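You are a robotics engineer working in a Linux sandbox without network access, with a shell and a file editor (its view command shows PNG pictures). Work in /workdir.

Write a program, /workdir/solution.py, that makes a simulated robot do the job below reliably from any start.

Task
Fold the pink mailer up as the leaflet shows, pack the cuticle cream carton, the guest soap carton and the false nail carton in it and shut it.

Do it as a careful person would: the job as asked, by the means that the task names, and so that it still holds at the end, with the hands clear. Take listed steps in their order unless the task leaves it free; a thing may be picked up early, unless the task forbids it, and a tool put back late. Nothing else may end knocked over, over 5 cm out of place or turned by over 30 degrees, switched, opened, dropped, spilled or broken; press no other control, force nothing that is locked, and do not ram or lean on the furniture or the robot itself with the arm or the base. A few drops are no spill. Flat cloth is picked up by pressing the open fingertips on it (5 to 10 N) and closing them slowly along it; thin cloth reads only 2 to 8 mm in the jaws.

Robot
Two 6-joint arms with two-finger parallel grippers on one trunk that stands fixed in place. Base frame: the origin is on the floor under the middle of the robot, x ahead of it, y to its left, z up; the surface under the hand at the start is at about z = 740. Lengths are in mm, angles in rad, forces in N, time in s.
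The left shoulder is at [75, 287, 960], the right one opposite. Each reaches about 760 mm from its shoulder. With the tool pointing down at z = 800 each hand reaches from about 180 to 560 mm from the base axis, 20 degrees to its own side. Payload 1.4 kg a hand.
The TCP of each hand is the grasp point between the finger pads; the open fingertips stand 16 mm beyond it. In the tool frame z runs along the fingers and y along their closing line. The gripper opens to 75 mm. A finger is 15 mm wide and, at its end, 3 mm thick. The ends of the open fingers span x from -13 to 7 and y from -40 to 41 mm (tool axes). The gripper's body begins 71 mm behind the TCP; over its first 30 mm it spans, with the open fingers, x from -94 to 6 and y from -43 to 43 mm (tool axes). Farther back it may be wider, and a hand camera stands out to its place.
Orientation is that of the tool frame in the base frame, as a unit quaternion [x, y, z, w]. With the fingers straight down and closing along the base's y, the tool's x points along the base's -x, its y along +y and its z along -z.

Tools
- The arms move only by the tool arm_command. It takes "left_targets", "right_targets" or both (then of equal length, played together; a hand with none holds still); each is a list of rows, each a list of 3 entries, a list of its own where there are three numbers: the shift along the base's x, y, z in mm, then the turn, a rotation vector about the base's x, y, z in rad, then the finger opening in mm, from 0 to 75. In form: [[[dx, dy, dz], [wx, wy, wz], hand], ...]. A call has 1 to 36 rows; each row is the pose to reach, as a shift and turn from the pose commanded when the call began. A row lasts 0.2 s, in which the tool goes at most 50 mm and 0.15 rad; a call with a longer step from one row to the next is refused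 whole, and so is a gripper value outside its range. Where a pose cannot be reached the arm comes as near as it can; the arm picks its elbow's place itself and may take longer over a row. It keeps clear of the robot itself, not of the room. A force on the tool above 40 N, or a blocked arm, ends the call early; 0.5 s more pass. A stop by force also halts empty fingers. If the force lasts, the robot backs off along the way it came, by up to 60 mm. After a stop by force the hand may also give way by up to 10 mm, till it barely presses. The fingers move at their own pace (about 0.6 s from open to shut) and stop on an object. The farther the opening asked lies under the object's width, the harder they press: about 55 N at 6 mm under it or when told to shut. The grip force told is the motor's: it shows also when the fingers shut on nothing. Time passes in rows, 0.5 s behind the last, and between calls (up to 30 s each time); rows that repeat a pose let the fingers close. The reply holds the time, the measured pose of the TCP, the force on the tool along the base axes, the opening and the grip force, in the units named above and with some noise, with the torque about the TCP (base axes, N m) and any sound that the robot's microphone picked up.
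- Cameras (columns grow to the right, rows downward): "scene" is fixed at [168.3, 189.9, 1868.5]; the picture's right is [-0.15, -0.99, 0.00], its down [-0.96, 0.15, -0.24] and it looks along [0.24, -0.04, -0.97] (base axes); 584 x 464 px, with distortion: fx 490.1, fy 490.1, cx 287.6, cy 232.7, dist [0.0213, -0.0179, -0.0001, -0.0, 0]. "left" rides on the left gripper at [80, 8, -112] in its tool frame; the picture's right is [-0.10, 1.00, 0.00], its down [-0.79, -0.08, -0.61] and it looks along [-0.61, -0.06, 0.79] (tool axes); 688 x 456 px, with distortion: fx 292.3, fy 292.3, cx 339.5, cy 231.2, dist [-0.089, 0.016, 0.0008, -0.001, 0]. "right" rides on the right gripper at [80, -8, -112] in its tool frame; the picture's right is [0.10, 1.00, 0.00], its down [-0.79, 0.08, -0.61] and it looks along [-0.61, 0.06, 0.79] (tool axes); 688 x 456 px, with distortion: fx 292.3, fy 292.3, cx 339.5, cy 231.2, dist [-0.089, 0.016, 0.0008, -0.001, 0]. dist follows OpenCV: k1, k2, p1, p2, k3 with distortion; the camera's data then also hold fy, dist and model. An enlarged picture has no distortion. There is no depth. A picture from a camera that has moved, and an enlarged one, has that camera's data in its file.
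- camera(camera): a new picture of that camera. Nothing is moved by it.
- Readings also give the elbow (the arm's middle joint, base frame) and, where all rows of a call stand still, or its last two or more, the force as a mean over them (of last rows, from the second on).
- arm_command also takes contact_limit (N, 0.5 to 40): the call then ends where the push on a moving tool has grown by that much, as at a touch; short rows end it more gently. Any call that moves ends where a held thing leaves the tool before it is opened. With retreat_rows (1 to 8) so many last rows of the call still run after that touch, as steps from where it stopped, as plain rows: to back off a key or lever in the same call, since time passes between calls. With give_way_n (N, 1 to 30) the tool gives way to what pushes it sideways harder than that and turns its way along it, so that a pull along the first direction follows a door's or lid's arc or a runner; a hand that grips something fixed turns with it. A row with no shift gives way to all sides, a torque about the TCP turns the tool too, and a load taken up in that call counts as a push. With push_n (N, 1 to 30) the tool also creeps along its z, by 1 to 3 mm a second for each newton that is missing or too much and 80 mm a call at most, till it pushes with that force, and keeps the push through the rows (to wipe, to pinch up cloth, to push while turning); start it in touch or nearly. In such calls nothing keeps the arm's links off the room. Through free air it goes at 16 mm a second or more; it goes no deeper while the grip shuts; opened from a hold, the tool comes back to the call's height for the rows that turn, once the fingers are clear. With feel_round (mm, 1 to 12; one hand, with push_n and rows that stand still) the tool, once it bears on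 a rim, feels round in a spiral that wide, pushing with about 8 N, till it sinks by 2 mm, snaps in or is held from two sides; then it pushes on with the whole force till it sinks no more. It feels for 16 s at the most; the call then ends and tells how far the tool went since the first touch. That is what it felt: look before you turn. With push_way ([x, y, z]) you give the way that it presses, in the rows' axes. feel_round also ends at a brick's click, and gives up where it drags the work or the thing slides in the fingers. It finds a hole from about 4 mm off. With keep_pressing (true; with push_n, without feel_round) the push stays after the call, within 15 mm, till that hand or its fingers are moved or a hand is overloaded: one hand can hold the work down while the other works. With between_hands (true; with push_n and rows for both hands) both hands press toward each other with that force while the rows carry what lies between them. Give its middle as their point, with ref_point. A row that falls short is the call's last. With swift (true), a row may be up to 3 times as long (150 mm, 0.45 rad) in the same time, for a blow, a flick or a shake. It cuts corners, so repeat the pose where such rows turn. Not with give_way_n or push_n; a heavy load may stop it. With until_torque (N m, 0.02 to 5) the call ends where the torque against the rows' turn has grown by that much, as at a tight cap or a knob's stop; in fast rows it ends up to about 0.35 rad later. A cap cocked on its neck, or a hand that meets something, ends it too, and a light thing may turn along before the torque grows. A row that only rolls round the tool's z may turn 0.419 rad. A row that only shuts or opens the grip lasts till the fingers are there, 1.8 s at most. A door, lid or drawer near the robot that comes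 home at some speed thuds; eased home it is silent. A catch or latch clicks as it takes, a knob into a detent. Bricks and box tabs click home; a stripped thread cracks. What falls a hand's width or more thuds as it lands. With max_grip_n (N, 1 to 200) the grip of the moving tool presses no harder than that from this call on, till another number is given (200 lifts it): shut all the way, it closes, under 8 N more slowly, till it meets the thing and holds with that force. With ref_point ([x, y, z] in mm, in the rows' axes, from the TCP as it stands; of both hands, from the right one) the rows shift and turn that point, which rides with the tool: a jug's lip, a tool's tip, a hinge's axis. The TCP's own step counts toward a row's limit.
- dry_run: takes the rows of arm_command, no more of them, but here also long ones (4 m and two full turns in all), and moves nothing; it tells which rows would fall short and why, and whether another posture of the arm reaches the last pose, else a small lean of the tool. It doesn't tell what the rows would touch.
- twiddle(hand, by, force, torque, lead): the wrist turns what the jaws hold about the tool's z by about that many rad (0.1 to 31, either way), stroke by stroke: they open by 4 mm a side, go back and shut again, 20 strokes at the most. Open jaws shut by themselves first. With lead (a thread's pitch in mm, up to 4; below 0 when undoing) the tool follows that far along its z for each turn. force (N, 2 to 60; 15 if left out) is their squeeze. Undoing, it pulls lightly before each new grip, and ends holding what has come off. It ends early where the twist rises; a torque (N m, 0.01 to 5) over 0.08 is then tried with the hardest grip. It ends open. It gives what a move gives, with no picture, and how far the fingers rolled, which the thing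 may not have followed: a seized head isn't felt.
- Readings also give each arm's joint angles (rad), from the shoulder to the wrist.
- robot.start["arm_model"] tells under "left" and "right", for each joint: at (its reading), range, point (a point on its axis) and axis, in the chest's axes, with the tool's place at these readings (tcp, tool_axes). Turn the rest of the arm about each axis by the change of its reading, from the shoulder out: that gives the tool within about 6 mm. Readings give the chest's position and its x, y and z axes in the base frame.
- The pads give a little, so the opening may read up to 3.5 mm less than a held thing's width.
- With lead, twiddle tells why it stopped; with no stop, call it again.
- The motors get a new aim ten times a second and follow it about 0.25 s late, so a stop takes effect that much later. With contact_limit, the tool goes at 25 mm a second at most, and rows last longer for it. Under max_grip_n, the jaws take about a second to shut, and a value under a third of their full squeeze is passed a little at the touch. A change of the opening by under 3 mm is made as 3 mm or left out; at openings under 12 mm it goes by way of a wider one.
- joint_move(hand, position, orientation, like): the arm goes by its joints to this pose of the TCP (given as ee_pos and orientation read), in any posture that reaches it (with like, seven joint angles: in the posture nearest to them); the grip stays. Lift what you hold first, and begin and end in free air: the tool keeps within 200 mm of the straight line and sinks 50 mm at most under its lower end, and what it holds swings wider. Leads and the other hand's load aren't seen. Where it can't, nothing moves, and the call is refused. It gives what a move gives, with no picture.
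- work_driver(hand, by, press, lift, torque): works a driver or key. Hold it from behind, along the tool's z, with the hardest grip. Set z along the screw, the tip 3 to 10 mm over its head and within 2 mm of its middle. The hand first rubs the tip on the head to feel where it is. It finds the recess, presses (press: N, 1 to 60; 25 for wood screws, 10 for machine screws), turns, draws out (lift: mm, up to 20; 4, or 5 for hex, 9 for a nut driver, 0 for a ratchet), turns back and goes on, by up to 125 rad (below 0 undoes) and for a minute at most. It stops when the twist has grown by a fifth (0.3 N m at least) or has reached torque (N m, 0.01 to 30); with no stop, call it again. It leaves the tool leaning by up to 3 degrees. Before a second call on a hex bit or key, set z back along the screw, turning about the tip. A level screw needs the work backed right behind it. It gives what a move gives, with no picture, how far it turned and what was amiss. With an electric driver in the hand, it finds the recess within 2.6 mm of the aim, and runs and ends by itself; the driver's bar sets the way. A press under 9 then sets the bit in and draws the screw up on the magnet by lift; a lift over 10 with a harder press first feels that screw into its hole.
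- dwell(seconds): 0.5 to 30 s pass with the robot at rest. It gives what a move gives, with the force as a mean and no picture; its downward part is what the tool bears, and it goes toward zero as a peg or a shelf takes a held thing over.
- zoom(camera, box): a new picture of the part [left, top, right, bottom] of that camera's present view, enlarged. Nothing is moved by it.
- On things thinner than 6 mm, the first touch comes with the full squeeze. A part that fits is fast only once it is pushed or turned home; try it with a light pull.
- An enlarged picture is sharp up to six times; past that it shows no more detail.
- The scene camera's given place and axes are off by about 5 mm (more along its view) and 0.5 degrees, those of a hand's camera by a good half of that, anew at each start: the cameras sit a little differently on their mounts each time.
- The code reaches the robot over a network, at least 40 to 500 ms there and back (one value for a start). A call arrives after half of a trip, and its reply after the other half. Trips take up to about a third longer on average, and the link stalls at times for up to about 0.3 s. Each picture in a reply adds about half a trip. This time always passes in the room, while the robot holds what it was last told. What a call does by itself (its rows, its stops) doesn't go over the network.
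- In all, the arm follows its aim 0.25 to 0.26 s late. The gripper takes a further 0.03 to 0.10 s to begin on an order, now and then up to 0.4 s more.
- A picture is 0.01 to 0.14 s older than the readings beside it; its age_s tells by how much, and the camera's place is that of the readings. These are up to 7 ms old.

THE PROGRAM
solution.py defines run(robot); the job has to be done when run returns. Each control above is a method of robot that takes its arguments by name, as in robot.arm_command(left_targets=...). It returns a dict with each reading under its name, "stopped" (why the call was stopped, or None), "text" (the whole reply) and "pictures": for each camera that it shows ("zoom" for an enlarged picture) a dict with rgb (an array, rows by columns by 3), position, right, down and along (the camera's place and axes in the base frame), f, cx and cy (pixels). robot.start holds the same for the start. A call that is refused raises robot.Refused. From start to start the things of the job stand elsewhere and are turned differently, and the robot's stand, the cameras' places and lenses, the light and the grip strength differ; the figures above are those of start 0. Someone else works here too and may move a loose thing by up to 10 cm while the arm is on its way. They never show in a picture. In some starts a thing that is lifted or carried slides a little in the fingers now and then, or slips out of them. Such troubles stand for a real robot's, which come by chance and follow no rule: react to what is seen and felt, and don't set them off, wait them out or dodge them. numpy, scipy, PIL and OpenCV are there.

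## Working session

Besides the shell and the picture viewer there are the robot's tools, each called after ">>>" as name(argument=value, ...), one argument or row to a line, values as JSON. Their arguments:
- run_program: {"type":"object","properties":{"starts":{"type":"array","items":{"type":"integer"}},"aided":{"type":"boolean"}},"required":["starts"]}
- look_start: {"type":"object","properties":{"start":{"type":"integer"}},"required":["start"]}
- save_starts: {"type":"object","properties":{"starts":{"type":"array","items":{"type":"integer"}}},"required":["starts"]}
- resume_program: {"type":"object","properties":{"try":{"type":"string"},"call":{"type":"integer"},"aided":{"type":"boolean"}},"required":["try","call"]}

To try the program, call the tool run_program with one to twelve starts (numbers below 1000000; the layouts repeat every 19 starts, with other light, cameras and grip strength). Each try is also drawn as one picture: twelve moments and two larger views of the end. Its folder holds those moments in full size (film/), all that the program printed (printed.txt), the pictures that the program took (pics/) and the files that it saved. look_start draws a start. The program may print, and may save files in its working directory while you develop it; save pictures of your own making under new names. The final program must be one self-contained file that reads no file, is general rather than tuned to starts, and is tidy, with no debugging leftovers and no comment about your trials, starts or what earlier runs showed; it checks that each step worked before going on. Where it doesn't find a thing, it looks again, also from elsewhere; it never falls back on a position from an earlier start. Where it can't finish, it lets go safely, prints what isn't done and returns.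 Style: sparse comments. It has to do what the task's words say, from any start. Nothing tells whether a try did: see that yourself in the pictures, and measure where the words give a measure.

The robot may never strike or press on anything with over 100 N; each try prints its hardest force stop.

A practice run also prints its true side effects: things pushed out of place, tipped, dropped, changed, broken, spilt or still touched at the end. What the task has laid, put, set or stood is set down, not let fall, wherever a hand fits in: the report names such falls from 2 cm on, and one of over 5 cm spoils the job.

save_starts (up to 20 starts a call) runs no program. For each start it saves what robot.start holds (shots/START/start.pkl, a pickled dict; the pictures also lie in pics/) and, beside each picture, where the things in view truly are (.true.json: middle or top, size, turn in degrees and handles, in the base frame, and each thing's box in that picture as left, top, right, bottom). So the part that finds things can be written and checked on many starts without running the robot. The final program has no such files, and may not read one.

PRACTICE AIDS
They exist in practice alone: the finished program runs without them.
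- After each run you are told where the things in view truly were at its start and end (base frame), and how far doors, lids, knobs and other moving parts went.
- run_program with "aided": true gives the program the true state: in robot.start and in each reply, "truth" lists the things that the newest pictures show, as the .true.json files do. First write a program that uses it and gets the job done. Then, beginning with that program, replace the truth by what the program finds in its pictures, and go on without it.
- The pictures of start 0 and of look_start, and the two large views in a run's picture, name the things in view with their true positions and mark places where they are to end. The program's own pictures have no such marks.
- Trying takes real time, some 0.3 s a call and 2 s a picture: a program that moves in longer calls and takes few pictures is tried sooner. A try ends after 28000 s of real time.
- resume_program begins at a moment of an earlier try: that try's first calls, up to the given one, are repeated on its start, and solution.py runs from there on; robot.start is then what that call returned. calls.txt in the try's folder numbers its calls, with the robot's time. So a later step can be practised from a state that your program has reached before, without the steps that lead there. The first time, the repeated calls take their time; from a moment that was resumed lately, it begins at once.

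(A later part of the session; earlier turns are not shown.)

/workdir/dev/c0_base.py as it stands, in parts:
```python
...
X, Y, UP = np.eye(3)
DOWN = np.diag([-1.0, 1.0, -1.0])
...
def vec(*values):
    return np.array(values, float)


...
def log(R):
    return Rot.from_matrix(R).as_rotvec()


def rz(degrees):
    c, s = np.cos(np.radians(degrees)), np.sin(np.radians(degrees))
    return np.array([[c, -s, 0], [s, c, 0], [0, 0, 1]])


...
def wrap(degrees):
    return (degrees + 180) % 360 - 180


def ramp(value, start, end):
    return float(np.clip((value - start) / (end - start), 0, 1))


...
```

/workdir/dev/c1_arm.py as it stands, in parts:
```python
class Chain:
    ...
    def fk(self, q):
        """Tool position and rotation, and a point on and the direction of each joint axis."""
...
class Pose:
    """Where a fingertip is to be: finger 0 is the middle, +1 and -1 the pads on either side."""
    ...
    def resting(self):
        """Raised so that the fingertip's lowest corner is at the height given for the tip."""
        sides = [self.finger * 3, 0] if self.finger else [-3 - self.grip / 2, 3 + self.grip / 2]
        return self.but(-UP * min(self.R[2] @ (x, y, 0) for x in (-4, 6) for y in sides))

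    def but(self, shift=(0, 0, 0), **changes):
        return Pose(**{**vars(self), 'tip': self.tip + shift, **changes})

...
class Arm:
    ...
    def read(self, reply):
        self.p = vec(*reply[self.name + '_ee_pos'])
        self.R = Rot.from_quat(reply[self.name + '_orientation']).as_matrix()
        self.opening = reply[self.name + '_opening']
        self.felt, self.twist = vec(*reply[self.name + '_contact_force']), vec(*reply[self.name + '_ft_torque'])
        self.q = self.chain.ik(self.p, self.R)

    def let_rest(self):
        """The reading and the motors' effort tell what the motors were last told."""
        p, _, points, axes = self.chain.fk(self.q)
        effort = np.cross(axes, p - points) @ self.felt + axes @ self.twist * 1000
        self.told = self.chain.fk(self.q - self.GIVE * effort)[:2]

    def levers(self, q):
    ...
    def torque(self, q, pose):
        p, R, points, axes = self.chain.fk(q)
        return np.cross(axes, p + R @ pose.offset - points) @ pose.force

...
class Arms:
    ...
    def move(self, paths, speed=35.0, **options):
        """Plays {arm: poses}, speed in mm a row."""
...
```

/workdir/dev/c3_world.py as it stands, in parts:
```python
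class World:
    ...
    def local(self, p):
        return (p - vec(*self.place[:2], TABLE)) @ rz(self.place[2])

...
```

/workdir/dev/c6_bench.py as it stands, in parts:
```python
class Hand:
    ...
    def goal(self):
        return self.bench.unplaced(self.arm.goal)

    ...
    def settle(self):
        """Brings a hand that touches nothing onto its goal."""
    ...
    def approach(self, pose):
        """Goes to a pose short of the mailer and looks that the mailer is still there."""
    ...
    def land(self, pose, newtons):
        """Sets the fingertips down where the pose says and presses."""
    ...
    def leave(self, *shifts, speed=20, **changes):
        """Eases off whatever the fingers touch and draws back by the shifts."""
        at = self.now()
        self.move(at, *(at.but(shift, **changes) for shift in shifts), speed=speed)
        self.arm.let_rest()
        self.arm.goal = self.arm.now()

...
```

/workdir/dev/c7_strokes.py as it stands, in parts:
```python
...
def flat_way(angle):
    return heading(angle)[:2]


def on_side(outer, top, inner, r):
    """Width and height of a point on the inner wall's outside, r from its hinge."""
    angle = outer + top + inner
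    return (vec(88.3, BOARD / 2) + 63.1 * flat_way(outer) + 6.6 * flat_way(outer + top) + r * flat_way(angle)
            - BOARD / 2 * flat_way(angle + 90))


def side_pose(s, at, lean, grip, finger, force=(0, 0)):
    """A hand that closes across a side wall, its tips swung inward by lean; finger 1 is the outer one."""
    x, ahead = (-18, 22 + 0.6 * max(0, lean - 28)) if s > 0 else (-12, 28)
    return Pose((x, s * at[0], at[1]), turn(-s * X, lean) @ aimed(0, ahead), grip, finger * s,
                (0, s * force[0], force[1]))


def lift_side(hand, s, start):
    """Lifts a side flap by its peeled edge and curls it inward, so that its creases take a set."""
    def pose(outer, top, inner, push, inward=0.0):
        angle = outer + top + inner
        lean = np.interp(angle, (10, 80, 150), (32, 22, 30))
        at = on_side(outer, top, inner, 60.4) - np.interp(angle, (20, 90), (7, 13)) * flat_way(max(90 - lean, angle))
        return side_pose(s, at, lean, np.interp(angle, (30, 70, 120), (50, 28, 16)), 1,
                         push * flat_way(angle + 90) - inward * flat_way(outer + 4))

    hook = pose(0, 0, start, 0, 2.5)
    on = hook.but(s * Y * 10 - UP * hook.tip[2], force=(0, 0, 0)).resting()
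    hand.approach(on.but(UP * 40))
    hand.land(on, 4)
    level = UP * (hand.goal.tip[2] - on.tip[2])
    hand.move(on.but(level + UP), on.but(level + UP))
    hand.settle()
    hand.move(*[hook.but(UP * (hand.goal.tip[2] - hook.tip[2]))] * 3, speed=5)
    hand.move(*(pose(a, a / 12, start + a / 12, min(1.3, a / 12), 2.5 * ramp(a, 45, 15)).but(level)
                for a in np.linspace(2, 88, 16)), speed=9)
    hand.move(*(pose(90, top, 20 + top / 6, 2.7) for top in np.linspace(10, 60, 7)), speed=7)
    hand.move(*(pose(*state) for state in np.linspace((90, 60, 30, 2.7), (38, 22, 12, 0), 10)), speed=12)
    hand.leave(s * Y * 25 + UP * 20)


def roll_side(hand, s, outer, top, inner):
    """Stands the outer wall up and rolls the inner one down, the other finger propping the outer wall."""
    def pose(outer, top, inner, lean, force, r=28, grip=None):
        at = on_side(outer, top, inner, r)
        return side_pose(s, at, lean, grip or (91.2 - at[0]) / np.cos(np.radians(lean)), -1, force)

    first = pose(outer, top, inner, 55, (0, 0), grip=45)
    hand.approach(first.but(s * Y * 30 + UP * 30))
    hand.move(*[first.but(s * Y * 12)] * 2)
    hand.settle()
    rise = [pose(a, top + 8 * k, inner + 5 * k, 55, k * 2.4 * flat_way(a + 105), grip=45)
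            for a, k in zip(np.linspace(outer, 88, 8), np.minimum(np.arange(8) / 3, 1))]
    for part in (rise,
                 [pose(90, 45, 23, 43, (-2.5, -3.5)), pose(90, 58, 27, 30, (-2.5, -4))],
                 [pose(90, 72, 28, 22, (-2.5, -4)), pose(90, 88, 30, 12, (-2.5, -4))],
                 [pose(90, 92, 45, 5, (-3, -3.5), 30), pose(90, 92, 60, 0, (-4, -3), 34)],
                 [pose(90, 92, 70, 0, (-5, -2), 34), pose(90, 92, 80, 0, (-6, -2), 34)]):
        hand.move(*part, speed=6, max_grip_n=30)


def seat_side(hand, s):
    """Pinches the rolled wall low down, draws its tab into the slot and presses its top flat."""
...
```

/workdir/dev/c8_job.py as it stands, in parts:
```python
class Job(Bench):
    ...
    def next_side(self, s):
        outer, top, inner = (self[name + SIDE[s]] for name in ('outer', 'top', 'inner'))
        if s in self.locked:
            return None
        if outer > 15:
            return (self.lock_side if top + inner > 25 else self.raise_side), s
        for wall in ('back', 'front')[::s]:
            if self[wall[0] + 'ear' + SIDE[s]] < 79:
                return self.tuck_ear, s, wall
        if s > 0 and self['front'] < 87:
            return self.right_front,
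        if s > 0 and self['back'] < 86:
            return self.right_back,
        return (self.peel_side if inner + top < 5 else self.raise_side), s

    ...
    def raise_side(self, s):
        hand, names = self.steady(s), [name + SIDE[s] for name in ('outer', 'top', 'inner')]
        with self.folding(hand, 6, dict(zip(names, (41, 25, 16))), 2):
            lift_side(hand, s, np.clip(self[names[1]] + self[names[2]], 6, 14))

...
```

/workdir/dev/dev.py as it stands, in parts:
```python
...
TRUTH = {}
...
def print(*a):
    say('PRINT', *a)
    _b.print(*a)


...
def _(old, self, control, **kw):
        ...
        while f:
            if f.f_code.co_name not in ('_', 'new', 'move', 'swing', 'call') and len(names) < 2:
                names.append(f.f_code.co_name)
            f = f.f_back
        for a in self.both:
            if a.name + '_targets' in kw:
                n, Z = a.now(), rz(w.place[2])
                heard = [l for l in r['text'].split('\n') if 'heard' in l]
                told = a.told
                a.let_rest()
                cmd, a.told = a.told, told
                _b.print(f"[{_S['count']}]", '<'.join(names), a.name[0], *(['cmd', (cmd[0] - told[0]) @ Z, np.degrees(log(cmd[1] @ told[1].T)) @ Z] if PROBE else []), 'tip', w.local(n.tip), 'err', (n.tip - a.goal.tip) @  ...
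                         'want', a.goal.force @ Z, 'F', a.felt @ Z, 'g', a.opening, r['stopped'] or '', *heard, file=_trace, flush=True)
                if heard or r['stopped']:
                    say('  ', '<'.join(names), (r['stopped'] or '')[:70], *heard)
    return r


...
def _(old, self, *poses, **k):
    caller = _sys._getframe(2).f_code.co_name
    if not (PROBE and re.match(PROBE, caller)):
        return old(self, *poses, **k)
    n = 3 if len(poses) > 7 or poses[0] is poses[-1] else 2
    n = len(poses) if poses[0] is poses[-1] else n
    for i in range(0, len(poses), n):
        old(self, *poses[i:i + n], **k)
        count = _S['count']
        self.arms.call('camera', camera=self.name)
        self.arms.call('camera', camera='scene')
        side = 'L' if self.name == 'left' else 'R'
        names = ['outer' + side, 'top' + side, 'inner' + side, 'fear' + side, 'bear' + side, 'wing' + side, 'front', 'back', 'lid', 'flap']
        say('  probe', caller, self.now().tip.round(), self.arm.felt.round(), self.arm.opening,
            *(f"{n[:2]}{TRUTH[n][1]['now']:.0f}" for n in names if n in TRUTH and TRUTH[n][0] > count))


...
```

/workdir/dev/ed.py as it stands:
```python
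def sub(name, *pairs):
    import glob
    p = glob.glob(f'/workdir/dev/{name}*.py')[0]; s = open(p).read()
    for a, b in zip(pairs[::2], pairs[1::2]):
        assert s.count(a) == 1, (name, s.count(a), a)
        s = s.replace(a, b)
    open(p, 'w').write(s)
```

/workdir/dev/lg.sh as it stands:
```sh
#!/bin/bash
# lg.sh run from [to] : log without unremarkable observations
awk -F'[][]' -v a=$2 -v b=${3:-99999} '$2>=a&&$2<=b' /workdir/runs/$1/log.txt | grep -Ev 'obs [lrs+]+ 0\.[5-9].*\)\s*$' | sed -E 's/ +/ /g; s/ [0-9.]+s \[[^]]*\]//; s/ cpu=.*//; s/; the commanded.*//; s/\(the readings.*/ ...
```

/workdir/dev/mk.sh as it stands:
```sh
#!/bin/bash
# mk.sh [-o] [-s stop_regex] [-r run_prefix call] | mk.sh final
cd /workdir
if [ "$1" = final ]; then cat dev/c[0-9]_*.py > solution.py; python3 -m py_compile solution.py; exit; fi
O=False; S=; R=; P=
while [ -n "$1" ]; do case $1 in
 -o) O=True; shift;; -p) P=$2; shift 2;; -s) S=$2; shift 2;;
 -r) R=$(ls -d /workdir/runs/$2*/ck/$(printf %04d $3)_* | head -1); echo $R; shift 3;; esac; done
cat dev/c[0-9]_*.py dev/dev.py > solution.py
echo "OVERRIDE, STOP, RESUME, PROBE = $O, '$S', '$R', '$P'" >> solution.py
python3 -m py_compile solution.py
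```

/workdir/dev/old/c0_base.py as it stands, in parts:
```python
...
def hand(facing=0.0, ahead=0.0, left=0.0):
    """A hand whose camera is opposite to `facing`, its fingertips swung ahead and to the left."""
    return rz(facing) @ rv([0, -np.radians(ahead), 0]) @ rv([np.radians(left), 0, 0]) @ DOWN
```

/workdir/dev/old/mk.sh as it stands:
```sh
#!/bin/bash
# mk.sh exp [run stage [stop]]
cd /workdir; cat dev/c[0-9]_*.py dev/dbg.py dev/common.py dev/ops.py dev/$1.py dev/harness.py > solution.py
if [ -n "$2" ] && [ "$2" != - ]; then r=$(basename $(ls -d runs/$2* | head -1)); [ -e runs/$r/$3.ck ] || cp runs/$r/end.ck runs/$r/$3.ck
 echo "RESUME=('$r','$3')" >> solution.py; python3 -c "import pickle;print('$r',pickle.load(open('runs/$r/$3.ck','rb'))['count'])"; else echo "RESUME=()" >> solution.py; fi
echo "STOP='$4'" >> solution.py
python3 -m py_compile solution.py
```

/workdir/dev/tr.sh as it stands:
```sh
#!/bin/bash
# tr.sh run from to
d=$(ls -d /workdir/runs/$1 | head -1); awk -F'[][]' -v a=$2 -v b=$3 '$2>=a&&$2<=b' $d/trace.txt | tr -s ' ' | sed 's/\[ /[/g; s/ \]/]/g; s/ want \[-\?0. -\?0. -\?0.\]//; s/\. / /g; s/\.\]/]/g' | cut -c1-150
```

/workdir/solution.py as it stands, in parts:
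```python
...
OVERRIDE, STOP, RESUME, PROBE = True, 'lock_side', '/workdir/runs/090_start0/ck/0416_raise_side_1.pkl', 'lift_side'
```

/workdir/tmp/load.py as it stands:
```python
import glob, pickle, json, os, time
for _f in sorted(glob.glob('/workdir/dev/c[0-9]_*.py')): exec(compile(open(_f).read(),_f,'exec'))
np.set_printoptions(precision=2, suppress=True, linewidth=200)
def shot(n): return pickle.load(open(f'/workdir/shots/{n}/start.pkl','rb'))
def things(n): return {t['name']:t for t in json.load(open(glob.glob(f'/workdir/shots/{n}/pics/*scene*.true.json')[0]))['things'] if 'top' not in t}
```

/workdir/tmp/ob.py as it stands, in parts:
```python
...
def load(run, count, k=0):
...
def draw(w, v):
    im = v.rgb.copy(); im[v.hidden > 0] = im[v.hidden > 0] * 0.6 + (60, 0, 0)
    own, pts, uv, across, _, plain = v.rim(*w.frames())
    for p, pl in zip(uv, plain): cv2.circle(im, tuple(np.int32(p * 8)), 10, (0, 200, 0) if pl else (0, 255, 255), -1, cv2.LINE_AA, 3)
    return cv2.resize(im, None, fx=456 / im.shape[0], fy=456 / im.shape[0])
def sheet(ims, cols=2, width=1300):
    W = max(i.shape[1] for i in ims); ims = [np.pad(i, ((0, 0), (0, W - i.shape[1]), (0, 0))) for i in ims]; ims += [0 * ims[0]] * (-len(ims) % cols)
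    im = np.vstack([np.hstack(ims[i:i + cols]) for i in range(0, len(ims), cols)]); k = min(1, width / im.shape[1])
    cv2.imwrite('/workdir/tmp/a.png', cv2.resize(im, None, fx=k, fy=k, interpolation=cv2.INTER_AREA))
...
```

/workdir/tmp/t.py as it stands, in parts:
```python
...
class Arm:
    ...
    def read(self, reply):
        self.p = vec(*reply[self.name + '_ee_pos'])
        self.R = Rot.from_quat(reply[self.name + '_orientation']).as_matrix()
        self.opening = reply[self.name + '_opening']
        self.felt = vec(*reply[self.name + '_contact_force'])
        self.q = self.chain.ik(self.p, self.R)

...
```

```bash
cd /workdir; bash dev/lg.sh 091_start0 0; bash dev/tr.sh 091_start0 416 470 | cut -c1-130 | head -28
```

```text
[416] == raise_side_1 t=0
[420] obs l+s 0.80 d(2,4,0.2) front=92~0/92 back=92~0/91 fearL=90~0 bearL=88~0 innerL=8~0/9 fearR=-40~0/-38 bearR=-40~0/-38
[435] probe lift_side [-18. 226. 7.] [0. 0. 0.] 50.2 ou0 to-1 in9 fr92 ba91
[439] probe lift_side [-20. 206. 7.] [ 3. 5. -2.] 50.2 ou2 to2 in14 fe89 fr92 ba91
[442] probe lift_side [-18. 198. 37.] [ 3. 3. -2.] 50.2 ou11 to5 in19 fe89 be87 fr92 ba91
[445] probe lift_side [-18. 180. 72.] [ 3. 4. -1.] 41.8 ou24 to8 in23 fe89 wi1 fr92 ba91
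[448] probe lift_side [-18. 154. 99.] [ 3. 3. -1.] 30.0 ou41 to9 in24 fe89 wi1 fr92 ba91
[451] probe lift_side [-19. 121. 112.] [ 2. 2. -0.] 23.2 ou60 to9 in24 fe89 wi1 fr92 ba91
[454] probe lift_side [-19. 84. 118.] [ 3. 2. -1.] 20.1 ou80 to8 in22 fe89 wi1 fr92 ba91
[457] probe lift_side [-19. 70. 117.] [3. 4. 0.] 17.5 to7 in22 fe89 wi1 fr92 ba91 li-0
[460] probe lift_side [-20. 51. 107.] [0. 1. 3.] 17.5 to14 in32 fe90 wi1 fr92 ba91 li-0
[463] probe lift_side [-20. 40. 93.] [-1. 1. 3.] 17.5 ou90 to28 in39 fe90 fr92 ba91 li-0
[466] probe lift_side [-20. 34. 77.] [-0. 2. 3.] 17.5 ou90 to43 in43 fe90 fr92 ba91 li-0
[469] probe lift_side [-20. 34. 68.] [-0. 1. 4.] 17.5 ou90 to53 in43 fe90 be90 fr92 li-0
[472] probe lift_side [-19. 52. 87.] [-1. -1. 2.] 17.5 ou78 to46 in37 fe89 wi1 fr92 li-0
[475] probe lift_side [-18. 93. 105.] [-2. -2. 0.] 17.5 ou64 to31 in26 fe89 wi1 fr92 ba91
[478] probe lift_side [-20. 140. 99.] [-2. -2. 1.] 23.6 ou49 to26 in22 fe89 wi1 fr92 ba91
[481] probe lift_side [-18. 159. 91.] [-3. -3. 1.] 26.2 ou42 to24 in21 fe89 wi1 fr92 ba91
[485] obs l+s 0.77 d(3,4,-0.0) outerL=39~0 topL=28~2 innerL=14~2/18!
[485] == lock_side_1 t=792
[417] steady<raise_side r cmd [3.5 7.6 -1.6] [2.4 -0.2 -0.4] tip [-17.9 -59 -0.7] err [-2 -5.7 -9.1] want [0 0 -27] F [-0.9 -0.7 2
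[418] go<approach l cmd [2.1 12.5 -1.3] [4.1 -1.4 -0.9] tip [-22.8 221.8 46.4] err [-4.8 -2.4 2.7] F [-1.6 -4.6 0.5] g 50.2 
[421] approach<lift_side l cmd [-3.3 -1.8 1.6] [-0.1 0.7 -0.7] tip [-20.1 221.5 46.2] err [-2.1 -2.7 2.5] F [-0.4 0.4 1.9] g 50.2 
[422] settle<approach l cmd [-6 -6.7 1.2] [-1.4 1.3 -0.4] tip [-19.3 222.4 43.4] err [-1.3 -1.9 -0.3] F [0.8 1.6 0.7] g 50.2 
[423] settle<approach l cmd [3.9 13.5 -3.2] [3.6 -1.5 -1] tip [-16.5 225.9 44.4] err [1.5 1.7 0.7] F [-1.3 -3.6 1.6] g 50.2 
[424] settle<approach l cmd [-7 -11.7 3.7] [-3.1 1.7 0.6] tip [-19 223 42.5] err [-1 -1.2 -1.2] F [1.3 2.7 -1.2] g 50.2 
[425] land<lift_side l cmd [3.5 8.1 -1] [2.1 -1.4 -0.4] tip [-18.9 222.4 12.9] err [-0.9 -1.8 1.2] F [-1.7 -1.8 2.2] g 50.2 
[426] settle<land l cmd [0.4 4.1 -0.9] [1.2 -0.3 -0.4] tip [-17.9 223.5 12] err [0.1 -0.8 0.3] F [-0.4 -0.6 1.6] g 50.2 
[427] land<lift_side l cmd [5.8 18 -5.1] [4.8 -2.1 -0.9] tip [-18.9 223 5.1] err [-0.9 -1.3 1.5] F [-2.6 -4.3 5] g 50.2 
[428] land<lift_side l cmd [3.2 13.2 -3.2] [3.5 -1.1 -0.7] tip [-18.4 222.7 4.9] err [-0.4 -1.5 2.7] F [-1.7 -3.3 5] g 50.2 
[429] land<lift_side l cmd [-1.4 2.6 -1] [0.8 0.2 -0.5] tip [-17.9 222.3 4.5] err [0.1 -2 3.8] F [-0.3 0.6 6.3] g 50.2 
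[430] land<lift_side l cmd [-2.3 -0.9 1.1] [-0.1 0.6 -0.1] tip [-17.4 221.9 4.4] err [0.6 -2.3 5.2] F [-0.2 1.4 6.7] g 50.2 
[431] land<lift_side l cmd [1 4.9 -2.1] [1.5 -0.7 -0.8] tip [-17.2 222 4] err [0.8 -2.3 6.4] F [-1.9 1.2 10.4] g 49.8 
[432] land<lift_side l cmd [-3.1 -14.4 4] [-4 1 0.7] tip [-17.1 222.4 4.9] err [-0.6 -0.5 -0.8] want [0 0 -4] F [0.3 5.1 3.7] g 50
[433] lift_side<raise_side l cmd [-0.4 -0.2 -0.3] [-0.2 0.3 0.3] tip [-17.7 226.1 7] err [0.3 1.8 0.4] F [0.4 0.4 0.3] g 50.2 
[436] settle<lift_side l cmd [5.8 6.7 -2] [1.9 -1.6 -0.1] tip [-18.2 223.7 6.1] err [-0.2 -0.5 -0.6] F [-1.3 -2.4 -0.4] g 50.2 
[437] lift_side<raise_side l cmd [-6.6 -19.1 6.9] [-5 2 0.9] tip [-20 205.6 6.9] err [-2 -8.6 0.3] want [-0 -2.5 -0.2] F [1.4 5.7 
[440] lift_side<raise_side l cmd [-2.9 -12.7 3.8] [-3.9 0.9 0.8] tip [-18.1 197.8 37.2] err [-0.1 -10.3 0.5] want [-0 -2.8 0.3] F 
[443] lift_side<raise_side l cmd [-5.1 -15.9 3.4] [-4.4 1.7 0.6] tip [-17.9 180 72.1] err [0.1 -8.3 -0.1] want [-0 -1.9 0.3] F [1.
[446] lift_side<raise_side l cmd [-5.6 -13.4 1.8] [-3.9 1.2 0.3] tip [-17.6 154.3 98.5] err [0.4 -3.5 -0.8] want [-0 -1.2 0.6] F [
[449] lift_side<raise_side l cmd [-6 -8.3 -1.6] [-2.3 1.2 0.3] tip [-18.8 121.2 111.7] err [-0.8 -2 -2.6] want [-0 -1.3 0.1] F [1.
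[452] lift_side<raise_side l cmd [-8.4 -9.9 1.1] [-2.7 2 -0] tip [-18.7 84.2 118] err [-0.7 -2.3 -0.8] want [0 -1.3 -0.3] F [2.1 3
[455] lift_side<raise_side l cmd [-9.1 -15.1 1.6] [-4 2.3 0.6] tip [-19.3 70.1 116.6] err [-1.3 -4 -1.2] want [0 -1.2 -0.5] F [1.8
[458] lift_side<raise_side l cmd [-1.1 1.5 -1] [0.8 -0 -0.5] tip [-19.9 51.1 107.1] err [-1.9 -4.8 -0.2] want [0 -2 -1.8] F [-0.2 
[461] lift_side<raise_side l cmd [3.1 1.9 -0.9] [1.1 -0.9 -0.5] tip [-19.8 40 93] err [-1.8 -3.8 -1.2] want [0 -1.3 -2.4] F [-1.7 
[464] lift_side<raise_side l cmd [-0 -3.1 1.2] [-0.4 -0.7 -0.5] tip [-19.8 34.1 77] err [-1.8 -2.6 -1] want [-0 -0.5 -2.7] F [-0.9
[467] lift_side<raise_side l cmd [-1.4 -0.5 -0.3] [-0.1 0.3 -0.2] tip [-19.7 33.7 68.1] err [-1.7 -1.5 -1.1] want [0 -0 -2.7] F [-
[470] lift_side<raise_side l cmd [3.5 3.8 -2.7] [1.5 -0.7 0.1] tip [-18.8 52.3 87.2] err [-0.8 -1.7 -1.7] want [-0 -0.9 -1.9] F [-
```

```bash
cd /workdir/dev && python3 - <<'E'
from ed import sub
sub('c1',
"""        self.felt, self.twist = vec(*reply[self.name + '_contact_force']), vec(*reply[self.name + '_ft_torque'])
""","""        self.felt = vec(*reply[self.name + '_contact_force'])
""",
'''        """The reading and the motors' effort tell what the motors were last told."""
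        p, _, points, axes = self.chain.fk(self.q)
        effort = np.cross(axes, p - points) @ self.felt + axes @ self.twist * 1000
        self.told = self.chain.fk(self.q - self.GIVE * effort)[:2]
''','''        """The reading tells what the motors were last told, but for friction and for a push on the table."""
        pressing = Pose(UP, DOWN, force=-UP * self.felt[2] * (self.felt[2] > 6))
        self.told = self.chain.fk(self.q + self.lead + self.GIVE * self.torque(self.q, pressing))[:2]
''')
sub('c7',
'''def lift_side(hand, s, start):
    """Lifts a side flap by its peeled edge and curls it inward, so that its creases take a set."""
    def pose(outer, top, inner, push, inward=0.0):
        angle = outer + top + inner
        lean = np.interp(angle, (10, 80, 150), (32, 22, 30))
        at = on_side(outer, top, inner, 60.4) - np.interp(angle, (20, 90), (7, 13)) * flat_way(max(90 - lean, angle))
        return side_pose(s, at, lean, np.interp(angle, (30, 70, 120), (50, 28, 16)), 1,
                         push * flat_way(angle + 90) - inward * flat_way(outer + 4))

    hook = pose(0, 0, start, 0, 2.5)
    on = hook.but(s * Y * 10 - UP * hook.tip[2], force=(0, 0, 0)).resting()
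    hand.approach(on.but(UP * 40))
    hand.land(on, 4)
    level = UP * (hand.goal.tip[2] - on.tip[2])
    hand.move(on.but(level + UP), on.but(level + UP))
    hand.settle()
    hand.move(*[hook.but(UP * (hand.goal.tip[2] - hook.tip[2]))] * 3, speed=5)
    hand.move(*(pose(a, a / 12, start + a / 12, min(1.3, a / 12), 2.5 * ramp(a, 45, 15)).but(level)
                for a in np.linspace(2, 88, 16)), speed=9)
    hand.move(*(pose(90, top, 20 + top / 6, 2.7) for top in np.linspace(10, 60, 7)), speed=7)
    hand.move(*(pose(*state) for state in np.linspace((90, 60, 30, 2.7), (38, 22, 12, 0), 10)), speed=12)
    hand.leave(s * Y * 25 + UP * 20)
''','''def lift_side(hand, s, outer, inner):
    """Lifts a side flap upright by its peeled edge, so that it stays half raised."""
    def pose(angle, share, inward=0.0):
        angles = angle, 7 * share, inner + 9 * share
        slope = sum(angles)
        lean = np.interp(slope, (10, 80, 150), (32, 22, 30))
        at = on_side(*angles, 60.4) - np.interp(slope, (20, 90), (7, 15)) * flat_way(max(90 - lean, slope))
        return side_pose(s, at, lean, np.interp(slope, (30, 70), (50, 28)), 1,
                         1.3 * share * flat_way(slope + 90) - inward * flat_way(angle + 4))

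    hook = pose(outer, 0, 2.5)
    on, level = hook.but(s * Y * 10, force=(0, 0, 0)), 0 * UP
    hand.approach(on.but(UP * 40))
    if hook.tip[2] < 14:
        on = on.but(-UP * on.tip[2]).resting()
        hand.land(on, 4)
        level = UP * (hand.goal.tip[2] - on.tip[2])
    hand.move(*[on.but(level + UP)] * 2)
    hand.settle()
    hand.move(*[hook.but(UP * (hand.goal.tip[2] - hook.tip[2]))] * 3, speed=5)
    hand.move(*(pose(a, ramp(a, outer, outer + 25), 2.5 * ramp(a, 45, 15)).but(level)
                for a in np.linspace(outer + 2, 88, 16)), speed=9)
    hand.move(*(pose(a, ramp(a, 42, 88)) for a in np.linspace(88, 36, 8)), speed=12)
    hand.leave(s * Y * 25 + UP * 20)
''',
'''    """Stands the outer wall up and rolls the inner one down, the other finger propping the outer wall."""
    def pose(outer, top, inner, lean, force, r=28, grip=None):
        at = on_side(outer, top, inner, r)
        return side_pose(s, at, lean, grip or (91.2 - at[0]) / np.cos(np.radians(lean)), -1, force)

    first = pose(outer, top, inner, 55, (0, 0), grip=45)
    hand.approach(first.but(s * Y * 30 + UP * 30))
    hand.move(*[first.but(s * Y * 12)] * 2)
    hand.settle()
    rise = [pose(a, top + 8 * k, inner + 5 * k, 55, k * 2.4 * flat_way(a + 105), grip=45)
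            for a, k in zip(np.linspace(outer, 88, 8), np.minimum(np.arange(8) / 3, 1))]
    for part in (rise,
                 [pose(90, 45, 23, 43, (-2.5, -3.5)), pose(90, 58, 27, 30, (-2.5, -4))],
                 [pose(90, 72, 28, 22, (-2.5, -4)), pose(90, 88, 30, 12, (-2.5, -4))],
                 [pose(90, 92, 45, 5, (-3, -3.5), 30), pose(90, 92, 60, 0, (-4, -3), 34)],
                 [pose(90, 92, 70, 0, (-5, -2), 34), pose(90, 92, 80, 0, (-6, -2), 34)]):
''','''    """Stands the outer wall up and rolls the inner one down, the other finger propping the outer wall.

    The push starts close to the two creases: farther out only the inner one would bend.
    """
    def pose(outer, top, inner, lean, force, r=15, grip=None):
        at = on_side(outer, top, inner, r)
        return side_pose(s, at, lean, grip or (91.2 - at[0]) / np.cos(np.radians(lean)), -1, force)

    first = pose(outer, top, inner, 55, (0, 0), grip=30)
    hand.approach(first.but(s * Y * 45 + UP * 22))
    hand.move(*[first.but(s * Y * 12)] * 2)
    hand.settle()
    rise = [pose(a, top + 3 * k, inner + 3 * k, 55, k * 1.8 * flat_way(a + 100), grip=30)
            for a, k in zip(np.linspace(outer, 89, 8), np.minimum(np.arange(8) / 3, 1))]
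    curl = [pose(90, a, max(inner, 16) + a / 10, lean, force, r) for a, lean, force, r in (
        (22, 53, (-5, -3.5), 15), (45, 43, (-3.5, -5), 15), (68, 30, (-2.5, -5.5), 16), (90, 15, (-2.5, -5.5), 19))]
    for part in (rise, curl[:2], curl[2:],
                 [pose(90, 92, 45, 5, (-3, -4), 25), pose(90, 92, 60, 0, (-4, -3), 31)],
                 [pose(90, 92, 70, 0, (-5, -2), 34), pose(90, 92, 80, 0, (-6, -2), 36)]):
''')
sub('c8',
'''        if outer > 15:
            return (self.lock_side if top + inner > 25 else self.raise_side), s
''','''        if outer > 8:
            return (self.lock_side if outer > 30 else self.raise_side), s
''',
'''dict(zip(names, (41, 25, 16))), 2):
            lift_side(hand, s, np.clip(self[names[1]] + self[names[2]], 6, 14))''',
'''dict(zip(names, (41, 2, 11))), 2):
            lift_side(hand, s, max(self[names[0]], 0), np.clip(self[names[1]] + self[names[2]], 6, 20))''')
s=open('dev.py').read()
s=s.replace("""                told = a.told
                a.let_rest()
                cmd, a.told = a.told, told
""","").replace("""*(['cmd', (cmd[0] - told[0]) @ Z, np.degrees(log(cmd[1] @ told[1].T)) @ Z] if PROBE else []),""","")
s=s.replace("""    n = 3 if len(poses) > 7 or poses[0] is poses[-1] else 2
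""","""    n = 4 if len(poses) > 7 else 1
""")
open('dev.py','w').write(s)
E
cd .. && bash dev/mk.sh -o -p roll_side -s 'tuck_ear|lock_side_2' -r 090_start0 416
```

```text
/workdir/runs/090_start0/ck/0416_raise_side_1.pkl
```

>>> resume_program(
  try="090_start0",
  call=416,
  aided=true,
)

```text
start 0: the program ran to its end; ended at 848 s after 90 calls; force stops 0; side effects: gift is still touched; picture: runs/092_start0/film.png
truly, at the start (base frame, mm): pink mailer middle [381.0, 204.0, 741.0], turned -89.0 degrees; cuticle cream carton middle [433.0, -132.0, 753.0], turned 134.0 degrees; pink mailer top [385.0, 204.0, 743.0], turned -89.0 degrees; guest soap carton middle [389.0, -173.0, 752.0], turned 134.0 degrees; false nail carton middle [344.0, -216.0, 752.0], turned 134.0 degrees; gift tray middle [389.0, -173.0, 746.0], turned 134.0 degrees; pink mailer right front ear middle [301.0, 95.0, 741.0], turned to -0.0 degrees (shut 90.0, open 0.0); pink mailer right inner wall middle [384.0, 15.0, 741.0], turned to -0.0 degrees (shut 90.0, open 0.0); pink mailer front wall middle [299.0, 202.0, 741.0], turned to 0.0 degrees (shut 90.0, open 0.0); pink mailer right outer wall middle [383.0, 84.0, 741.0], turned to -0.0 degrees (shut 90.0, open 0.0); pink mailer right wall top middle [383.0, 49.0, 741.0], turned to -0.0 degrees (shut 90.0, open 0.0); pink mailer right back ear middle [464.0, 97.0, 741.0], turned to 0.0 degrees (shut 90.0, open 0.0); pink mailer left front ear middle [298.0, 310.0, 741.0], turned to -0.0 degrees (shut 90.0, open 0.0); pink mailer back wall middle [464.0, 205.0, 741.0], turned to -0.0 degrees (shut 90.0, open 0.0); pink mailer left outer wall middle [379.0, 324.0, 741.0], turned to -0.0 degrees (shut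 90.0, open 0.0); pink mailer left wall top middle [379.0, 358.0, 741.0], turned to -0.0 degrees (shut 90.0, open 0.0)
truly, at the end (base frame, mm): pink mailer middle [351.0, 264.0, 741.0], turned -112.0 degrees; cuticle cream carton middle [433.0, -132.0, 753.0], turned 134.0 degrees; pink mailer top [355.0, 263.0, 743.0], turned -112.0 degrees; guest soap carton middle [389.0, -173.0, 752.0], turned 134.0 degrees; false nail carton middle [344.0, -216.0, 752.0], turned 134.0 degrees; pink mailer right outer wall middle [307.0, 153.0, 742.0], turned to 0.0 degrees (shut 90.0, open 0.0); pink mailer right front ear middle [253.0, 192.0, 772.0], turned to -37.7 degrees (shut 90.0, open 0.0); pink mailer front wall middle [304.0, 283.0, 773.0], turned to 91.1 degrees (shut 90.0, open 0.0); pink mailer right back ear middle [374.0, 145.0, 772.0], turned to -38.5 degrees (shut 90.0, open 0.0); pink mailer back wall middle [399.0, 245.0, 773.0], turned to 90.2 degrees (shut 90.0, open 0.0); pink mailer right wall top middle [294.0, 120.0, 742.0], turned to -0.3 degrees (shut 90.0, open 0.0); pink mailer left lid wing middle [436.0, 338.0, 854.0], turned to -0.3 degrees (shut 90.0, open 0.0); pink mailer right lid wing middle [363.0, 152.0, 854.0], turned to 0.1 degrees (shut 90.0, open 0.0); pink mailer left wall top middle [382.0, 343.0, 804.0], turned to 94.8 degrees (shut 90.0, open 0.0); pink mailer right inner wall middle [282.0, 89.0, 742.0], turned to 0.2 degrees (shut 90.0, open 0.0); pink mailer lid middle [400.0, 245.0, 854.0], turned to -1.1 degrees (shut 90.0, open 0.0)
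truly, parts that move: pink mailer right front ear turns from 90 (shut) to 0 (open) degrees: -0 at the start, -37.7 to -0 on the way, -37.7 at the end; pink mailer right inner wall turns from 90 (shut) to 0 (open) degrees: -0 at the start, -0 to 0.2 on the way, 0.2 at the end; pink mailer front wall turns from 90 (shut) to 0 (open) degrees: 0 at the start, 0 to 92.4 on the way, 91.1 at the end; pink mailer right outer wall turns from 90 (shut) to 0 (open) degrees: -0 at the start, -0 to 0.1 on the way, 0 at the end; pink mailer right wall top turns from 90 (shut) to 0 (open) degrees: -0 at the start, -0.3 to -0 on the way, -0.3 at the end; pink mailer right back ear turns from 90 (shut) to 0 (open) degrees: 0 at the start, -38.5 to 0 on the way, -38.5 at the end; pink mailer left front ear turns from 90 (shut) to 0 (open) degrees: -0 at the start, -0 to 90.2 on the way, 89.5 at the end; pink mailer back wall turns from 90 (shut) to 0 (open) degrees: -0 at the start, -0 to 91.1 on the way, 90.2 at the end
```

```bash
cd /workdir; bash dev/lg.sh 092_start0 0
```

```text
[416] == raise_side_1 t=0
[420] obs l+s 0.79 d(2,4,0.2) front=92~0/92 back=92~0/91 fearL=90~0 bearL=88~0 innerL=8~0/9 fearR=-40~0/-38 bearR=-40~0/-38
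[440] obs l+s 0.79 d(3,4,0.0) outerL=40~0 innerL=15~2/14
[440] == lock_side_1 t=765
[451] probe roll_side [-18. 164. 60.] [ 2. 4. -2.] 30.0 ou41 to1 in14 fe89 be87 fr92 ba91
[455] probe roll_side [-18. 121. 80.] [ 1. 4. -2.] 30.0 ou68 to1 in14 fe89 be88 fr92 ba91
[458] probe roll_side [-19. 82. 86.] [2. 6. 0.] 30.0 ou90 to11 in22 fe90 be90 wi1 fr92
[461] probe roll_side [-18. 76. 80.] [4. 7. 2.] 25.1 ou90 to35 in26 fe90 be90 wi1 fr92
[464] probe roll_side [-18. 69. 75.] [2. 5. 4.] 28.1 ou90 to55 in26 fe90 be90 wi1 fr92
[467] probe roll_side [-18. 64. 69.] [3. 4. 6.] 28.1 ou90 to67 in28 fe90 be90 wi1 fr92
[470] probe roll_side [-17. 61. 58.] [2. 3. 5.] 28.1 ou90 to68 in53 fe90 be90 wi1 fr91
[473] probe roll_side [-17. 61. 47.] [2. 4. 3.] 27.7 ou90 to88 in49 fe90 be90 wi1 fr91
[476] probe roll_side [-17. 64. 38.] [3. 4. 4.] 23.6 ou90 to99 in53 fe90 be90 fr91 ba91
[477] roll_side<lock_side stopped in row 1 (left hand): the held thing left the tool; the comman
[481] probe roll_side [-17. 66. 33.] [1. 2. 5.] 21.3 ou90 to99 in60 fe90 be90 fr91 ba91
[484] probe roll_side [-17. 69. 33.] [-4. 5. 21.] 19.0 ou90 to93 in69 fe90 be90 fr91 ba91
[492] seat_side<lock_side heard: click
[503] obs l+s 0.74 d(3,4,0.6) outerL=90~0/90 topL=93~4/95 innerL=86~4
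[506] == tuck_ear_-1_front t=847
```

```bash
cd /workdir && python3 - <<'E'
exec(open('/workdir/tmp/ob.py').read().split("if __name__")[0])
ims=[]
for c in (809,824,831):
    w,views,s=load('090_start16',c)
    for t in ('cuticle cream carton','guest soap carton','false nail carton'):
        k,tt=TRUTH[t]; m=TRUTH['pink mailer'][1]
        print(c,k,t,((np.array(tt['centre'])-m['centre'])@rz(m['yaw']+90)).round(1), round(wrap(tt['yaw']-m['yaw']-90)), tt['tilt'], tt['size'])
    print([ (w.local(c.p).round(1)) for c in w.cartons])
    ims.append(draw(w,views[0]))
ims.append(draw(w,views[1]))
sheet(ims)
E
```

```text
809 809 cuticle cream carton [34.5 -0.  11. ] 92 0 [90.0, 26.0, 18.0]
809 809 guest soap carton [ -5.9 -35.6  10. ] 90 0 [56.0, 36.0, 17.0]
809 809 false nail carton [  44.6 -367.9   11. ] 70 0 [75.0, 34.0, 16.0]
[array([31. ,  5.9, 11.8]), array([ -4. , -38. ,  11.3]), array([  50.1, -368.8,   11.5])]
824 824 cuticle cream carton [34.5 -0.  11. ] 92 0 [90.0, 26.0, 18.0]
824 824 guest soap carton [ -5.9 -35.6  10. ] 90 0 [56.0, 36.0, 17.0]
824 824 false nail carton [-5.6 31.5 86. ] 90 0 [75.0, 34.0, 16.0]
[array([30.9,  5.6, 11.8]), array([ -7.9, -34.4,  11.3]), array([  42.2, -366.1,   11.5])]
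831 831 cuticle cream carton [34.5 -0.  11. ] 92 0 [90.0, 26.0, 18.0]
831 831 guest soap carton [ -4.9 -35.4  10. ] 90 0 [56.0, 36.0, 17.0]
831 831 false nail carton [-4.2 29.7 10. ] 90 0 [75.0, 34.0, 16.0]
[array([30.7,  5.6, 11.8]), array([ -8.1, -34.4,  11.3]), array([-4. , 32. , 10.8])]
```

View /workdir/tmp/a.png

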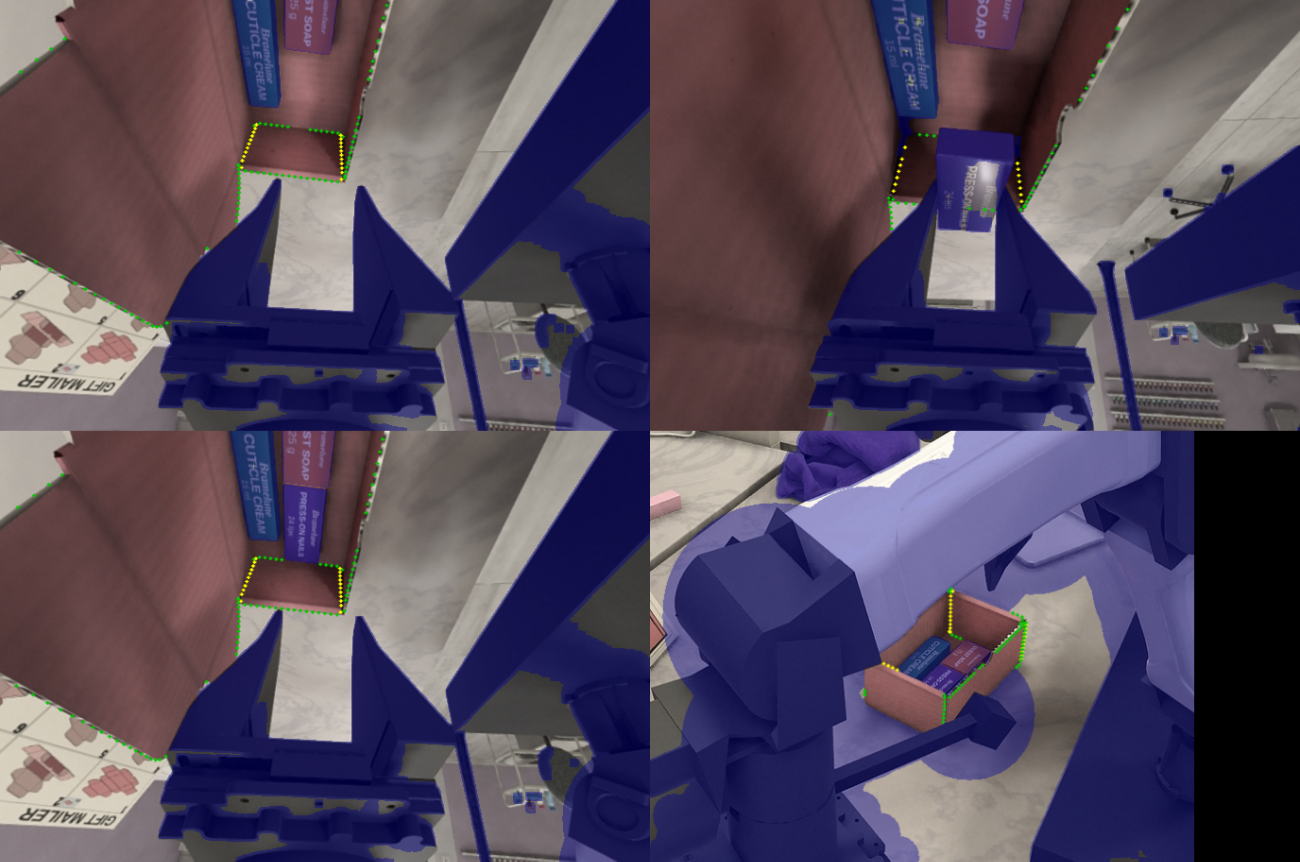

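```bash
cd /workdir && python3 - <<'E'
exec(open('/workdir/tmp/ob.py').read().split("if __name__")[0])
ims=[]
for c in (885,899,905,911,921,943,946,968,977):
    w,views,s=load('090_start16',c)
    print(c,[(n,TRUTH[n][0],TRUTH[n][1]['now']) for n in ('wingR','wingL','flap','lid')])
    if c in (911,921,946): ims+=[draw(w,v) for v in views]
sheet(ims)
E
```

```text
885 [('wingR', 885, 86.9), ('wingL', 885, -0.4), ('flap', 875, 0.1), ('lid', 885, -1.5)]
899 [('wingR', 899, 86.8), ('wingL', 899, -0.4), ('flap', 896, 53.3), ('lid', 896, -10.9)]
905 [('wingR', 905, 86.8), ('wingL', 905, -0.4), ('flap', 896, 53.3), ('lid', 905, -10.9)]
911 [('wingR', 911, 86.8), ('wingL', 907, -0.4), ('flap', 908, 45.4), ('lid', 911, -11.1)]
921 [('wingR', 913, 86.8), ('wingL', 921, -0.4), ('flap', 908, 45.4), ('lid', 913, -11.1)]
943 [('wingR', 913, 86.8), ('wingL', 940, 91.5), ('flap', 934, 45.4), ('lid', 938, -1.8)]
946 [('wingR', 913, 86.8), ('wingL', 946, 91.5), ('flap', 934, 45.4), ('lid', 938, -1.8)]
968 [('wingR', 965, 67.1), ('wingL', 968, 91.2), ('flap', 968, 43.8), ('lid', 968, -1.8)]
977 [('wingR', 977, 67.1), ('wingL', 977, 91.2), ('flap', 977, 43.8), ('lid', 977, -1.8)]
```

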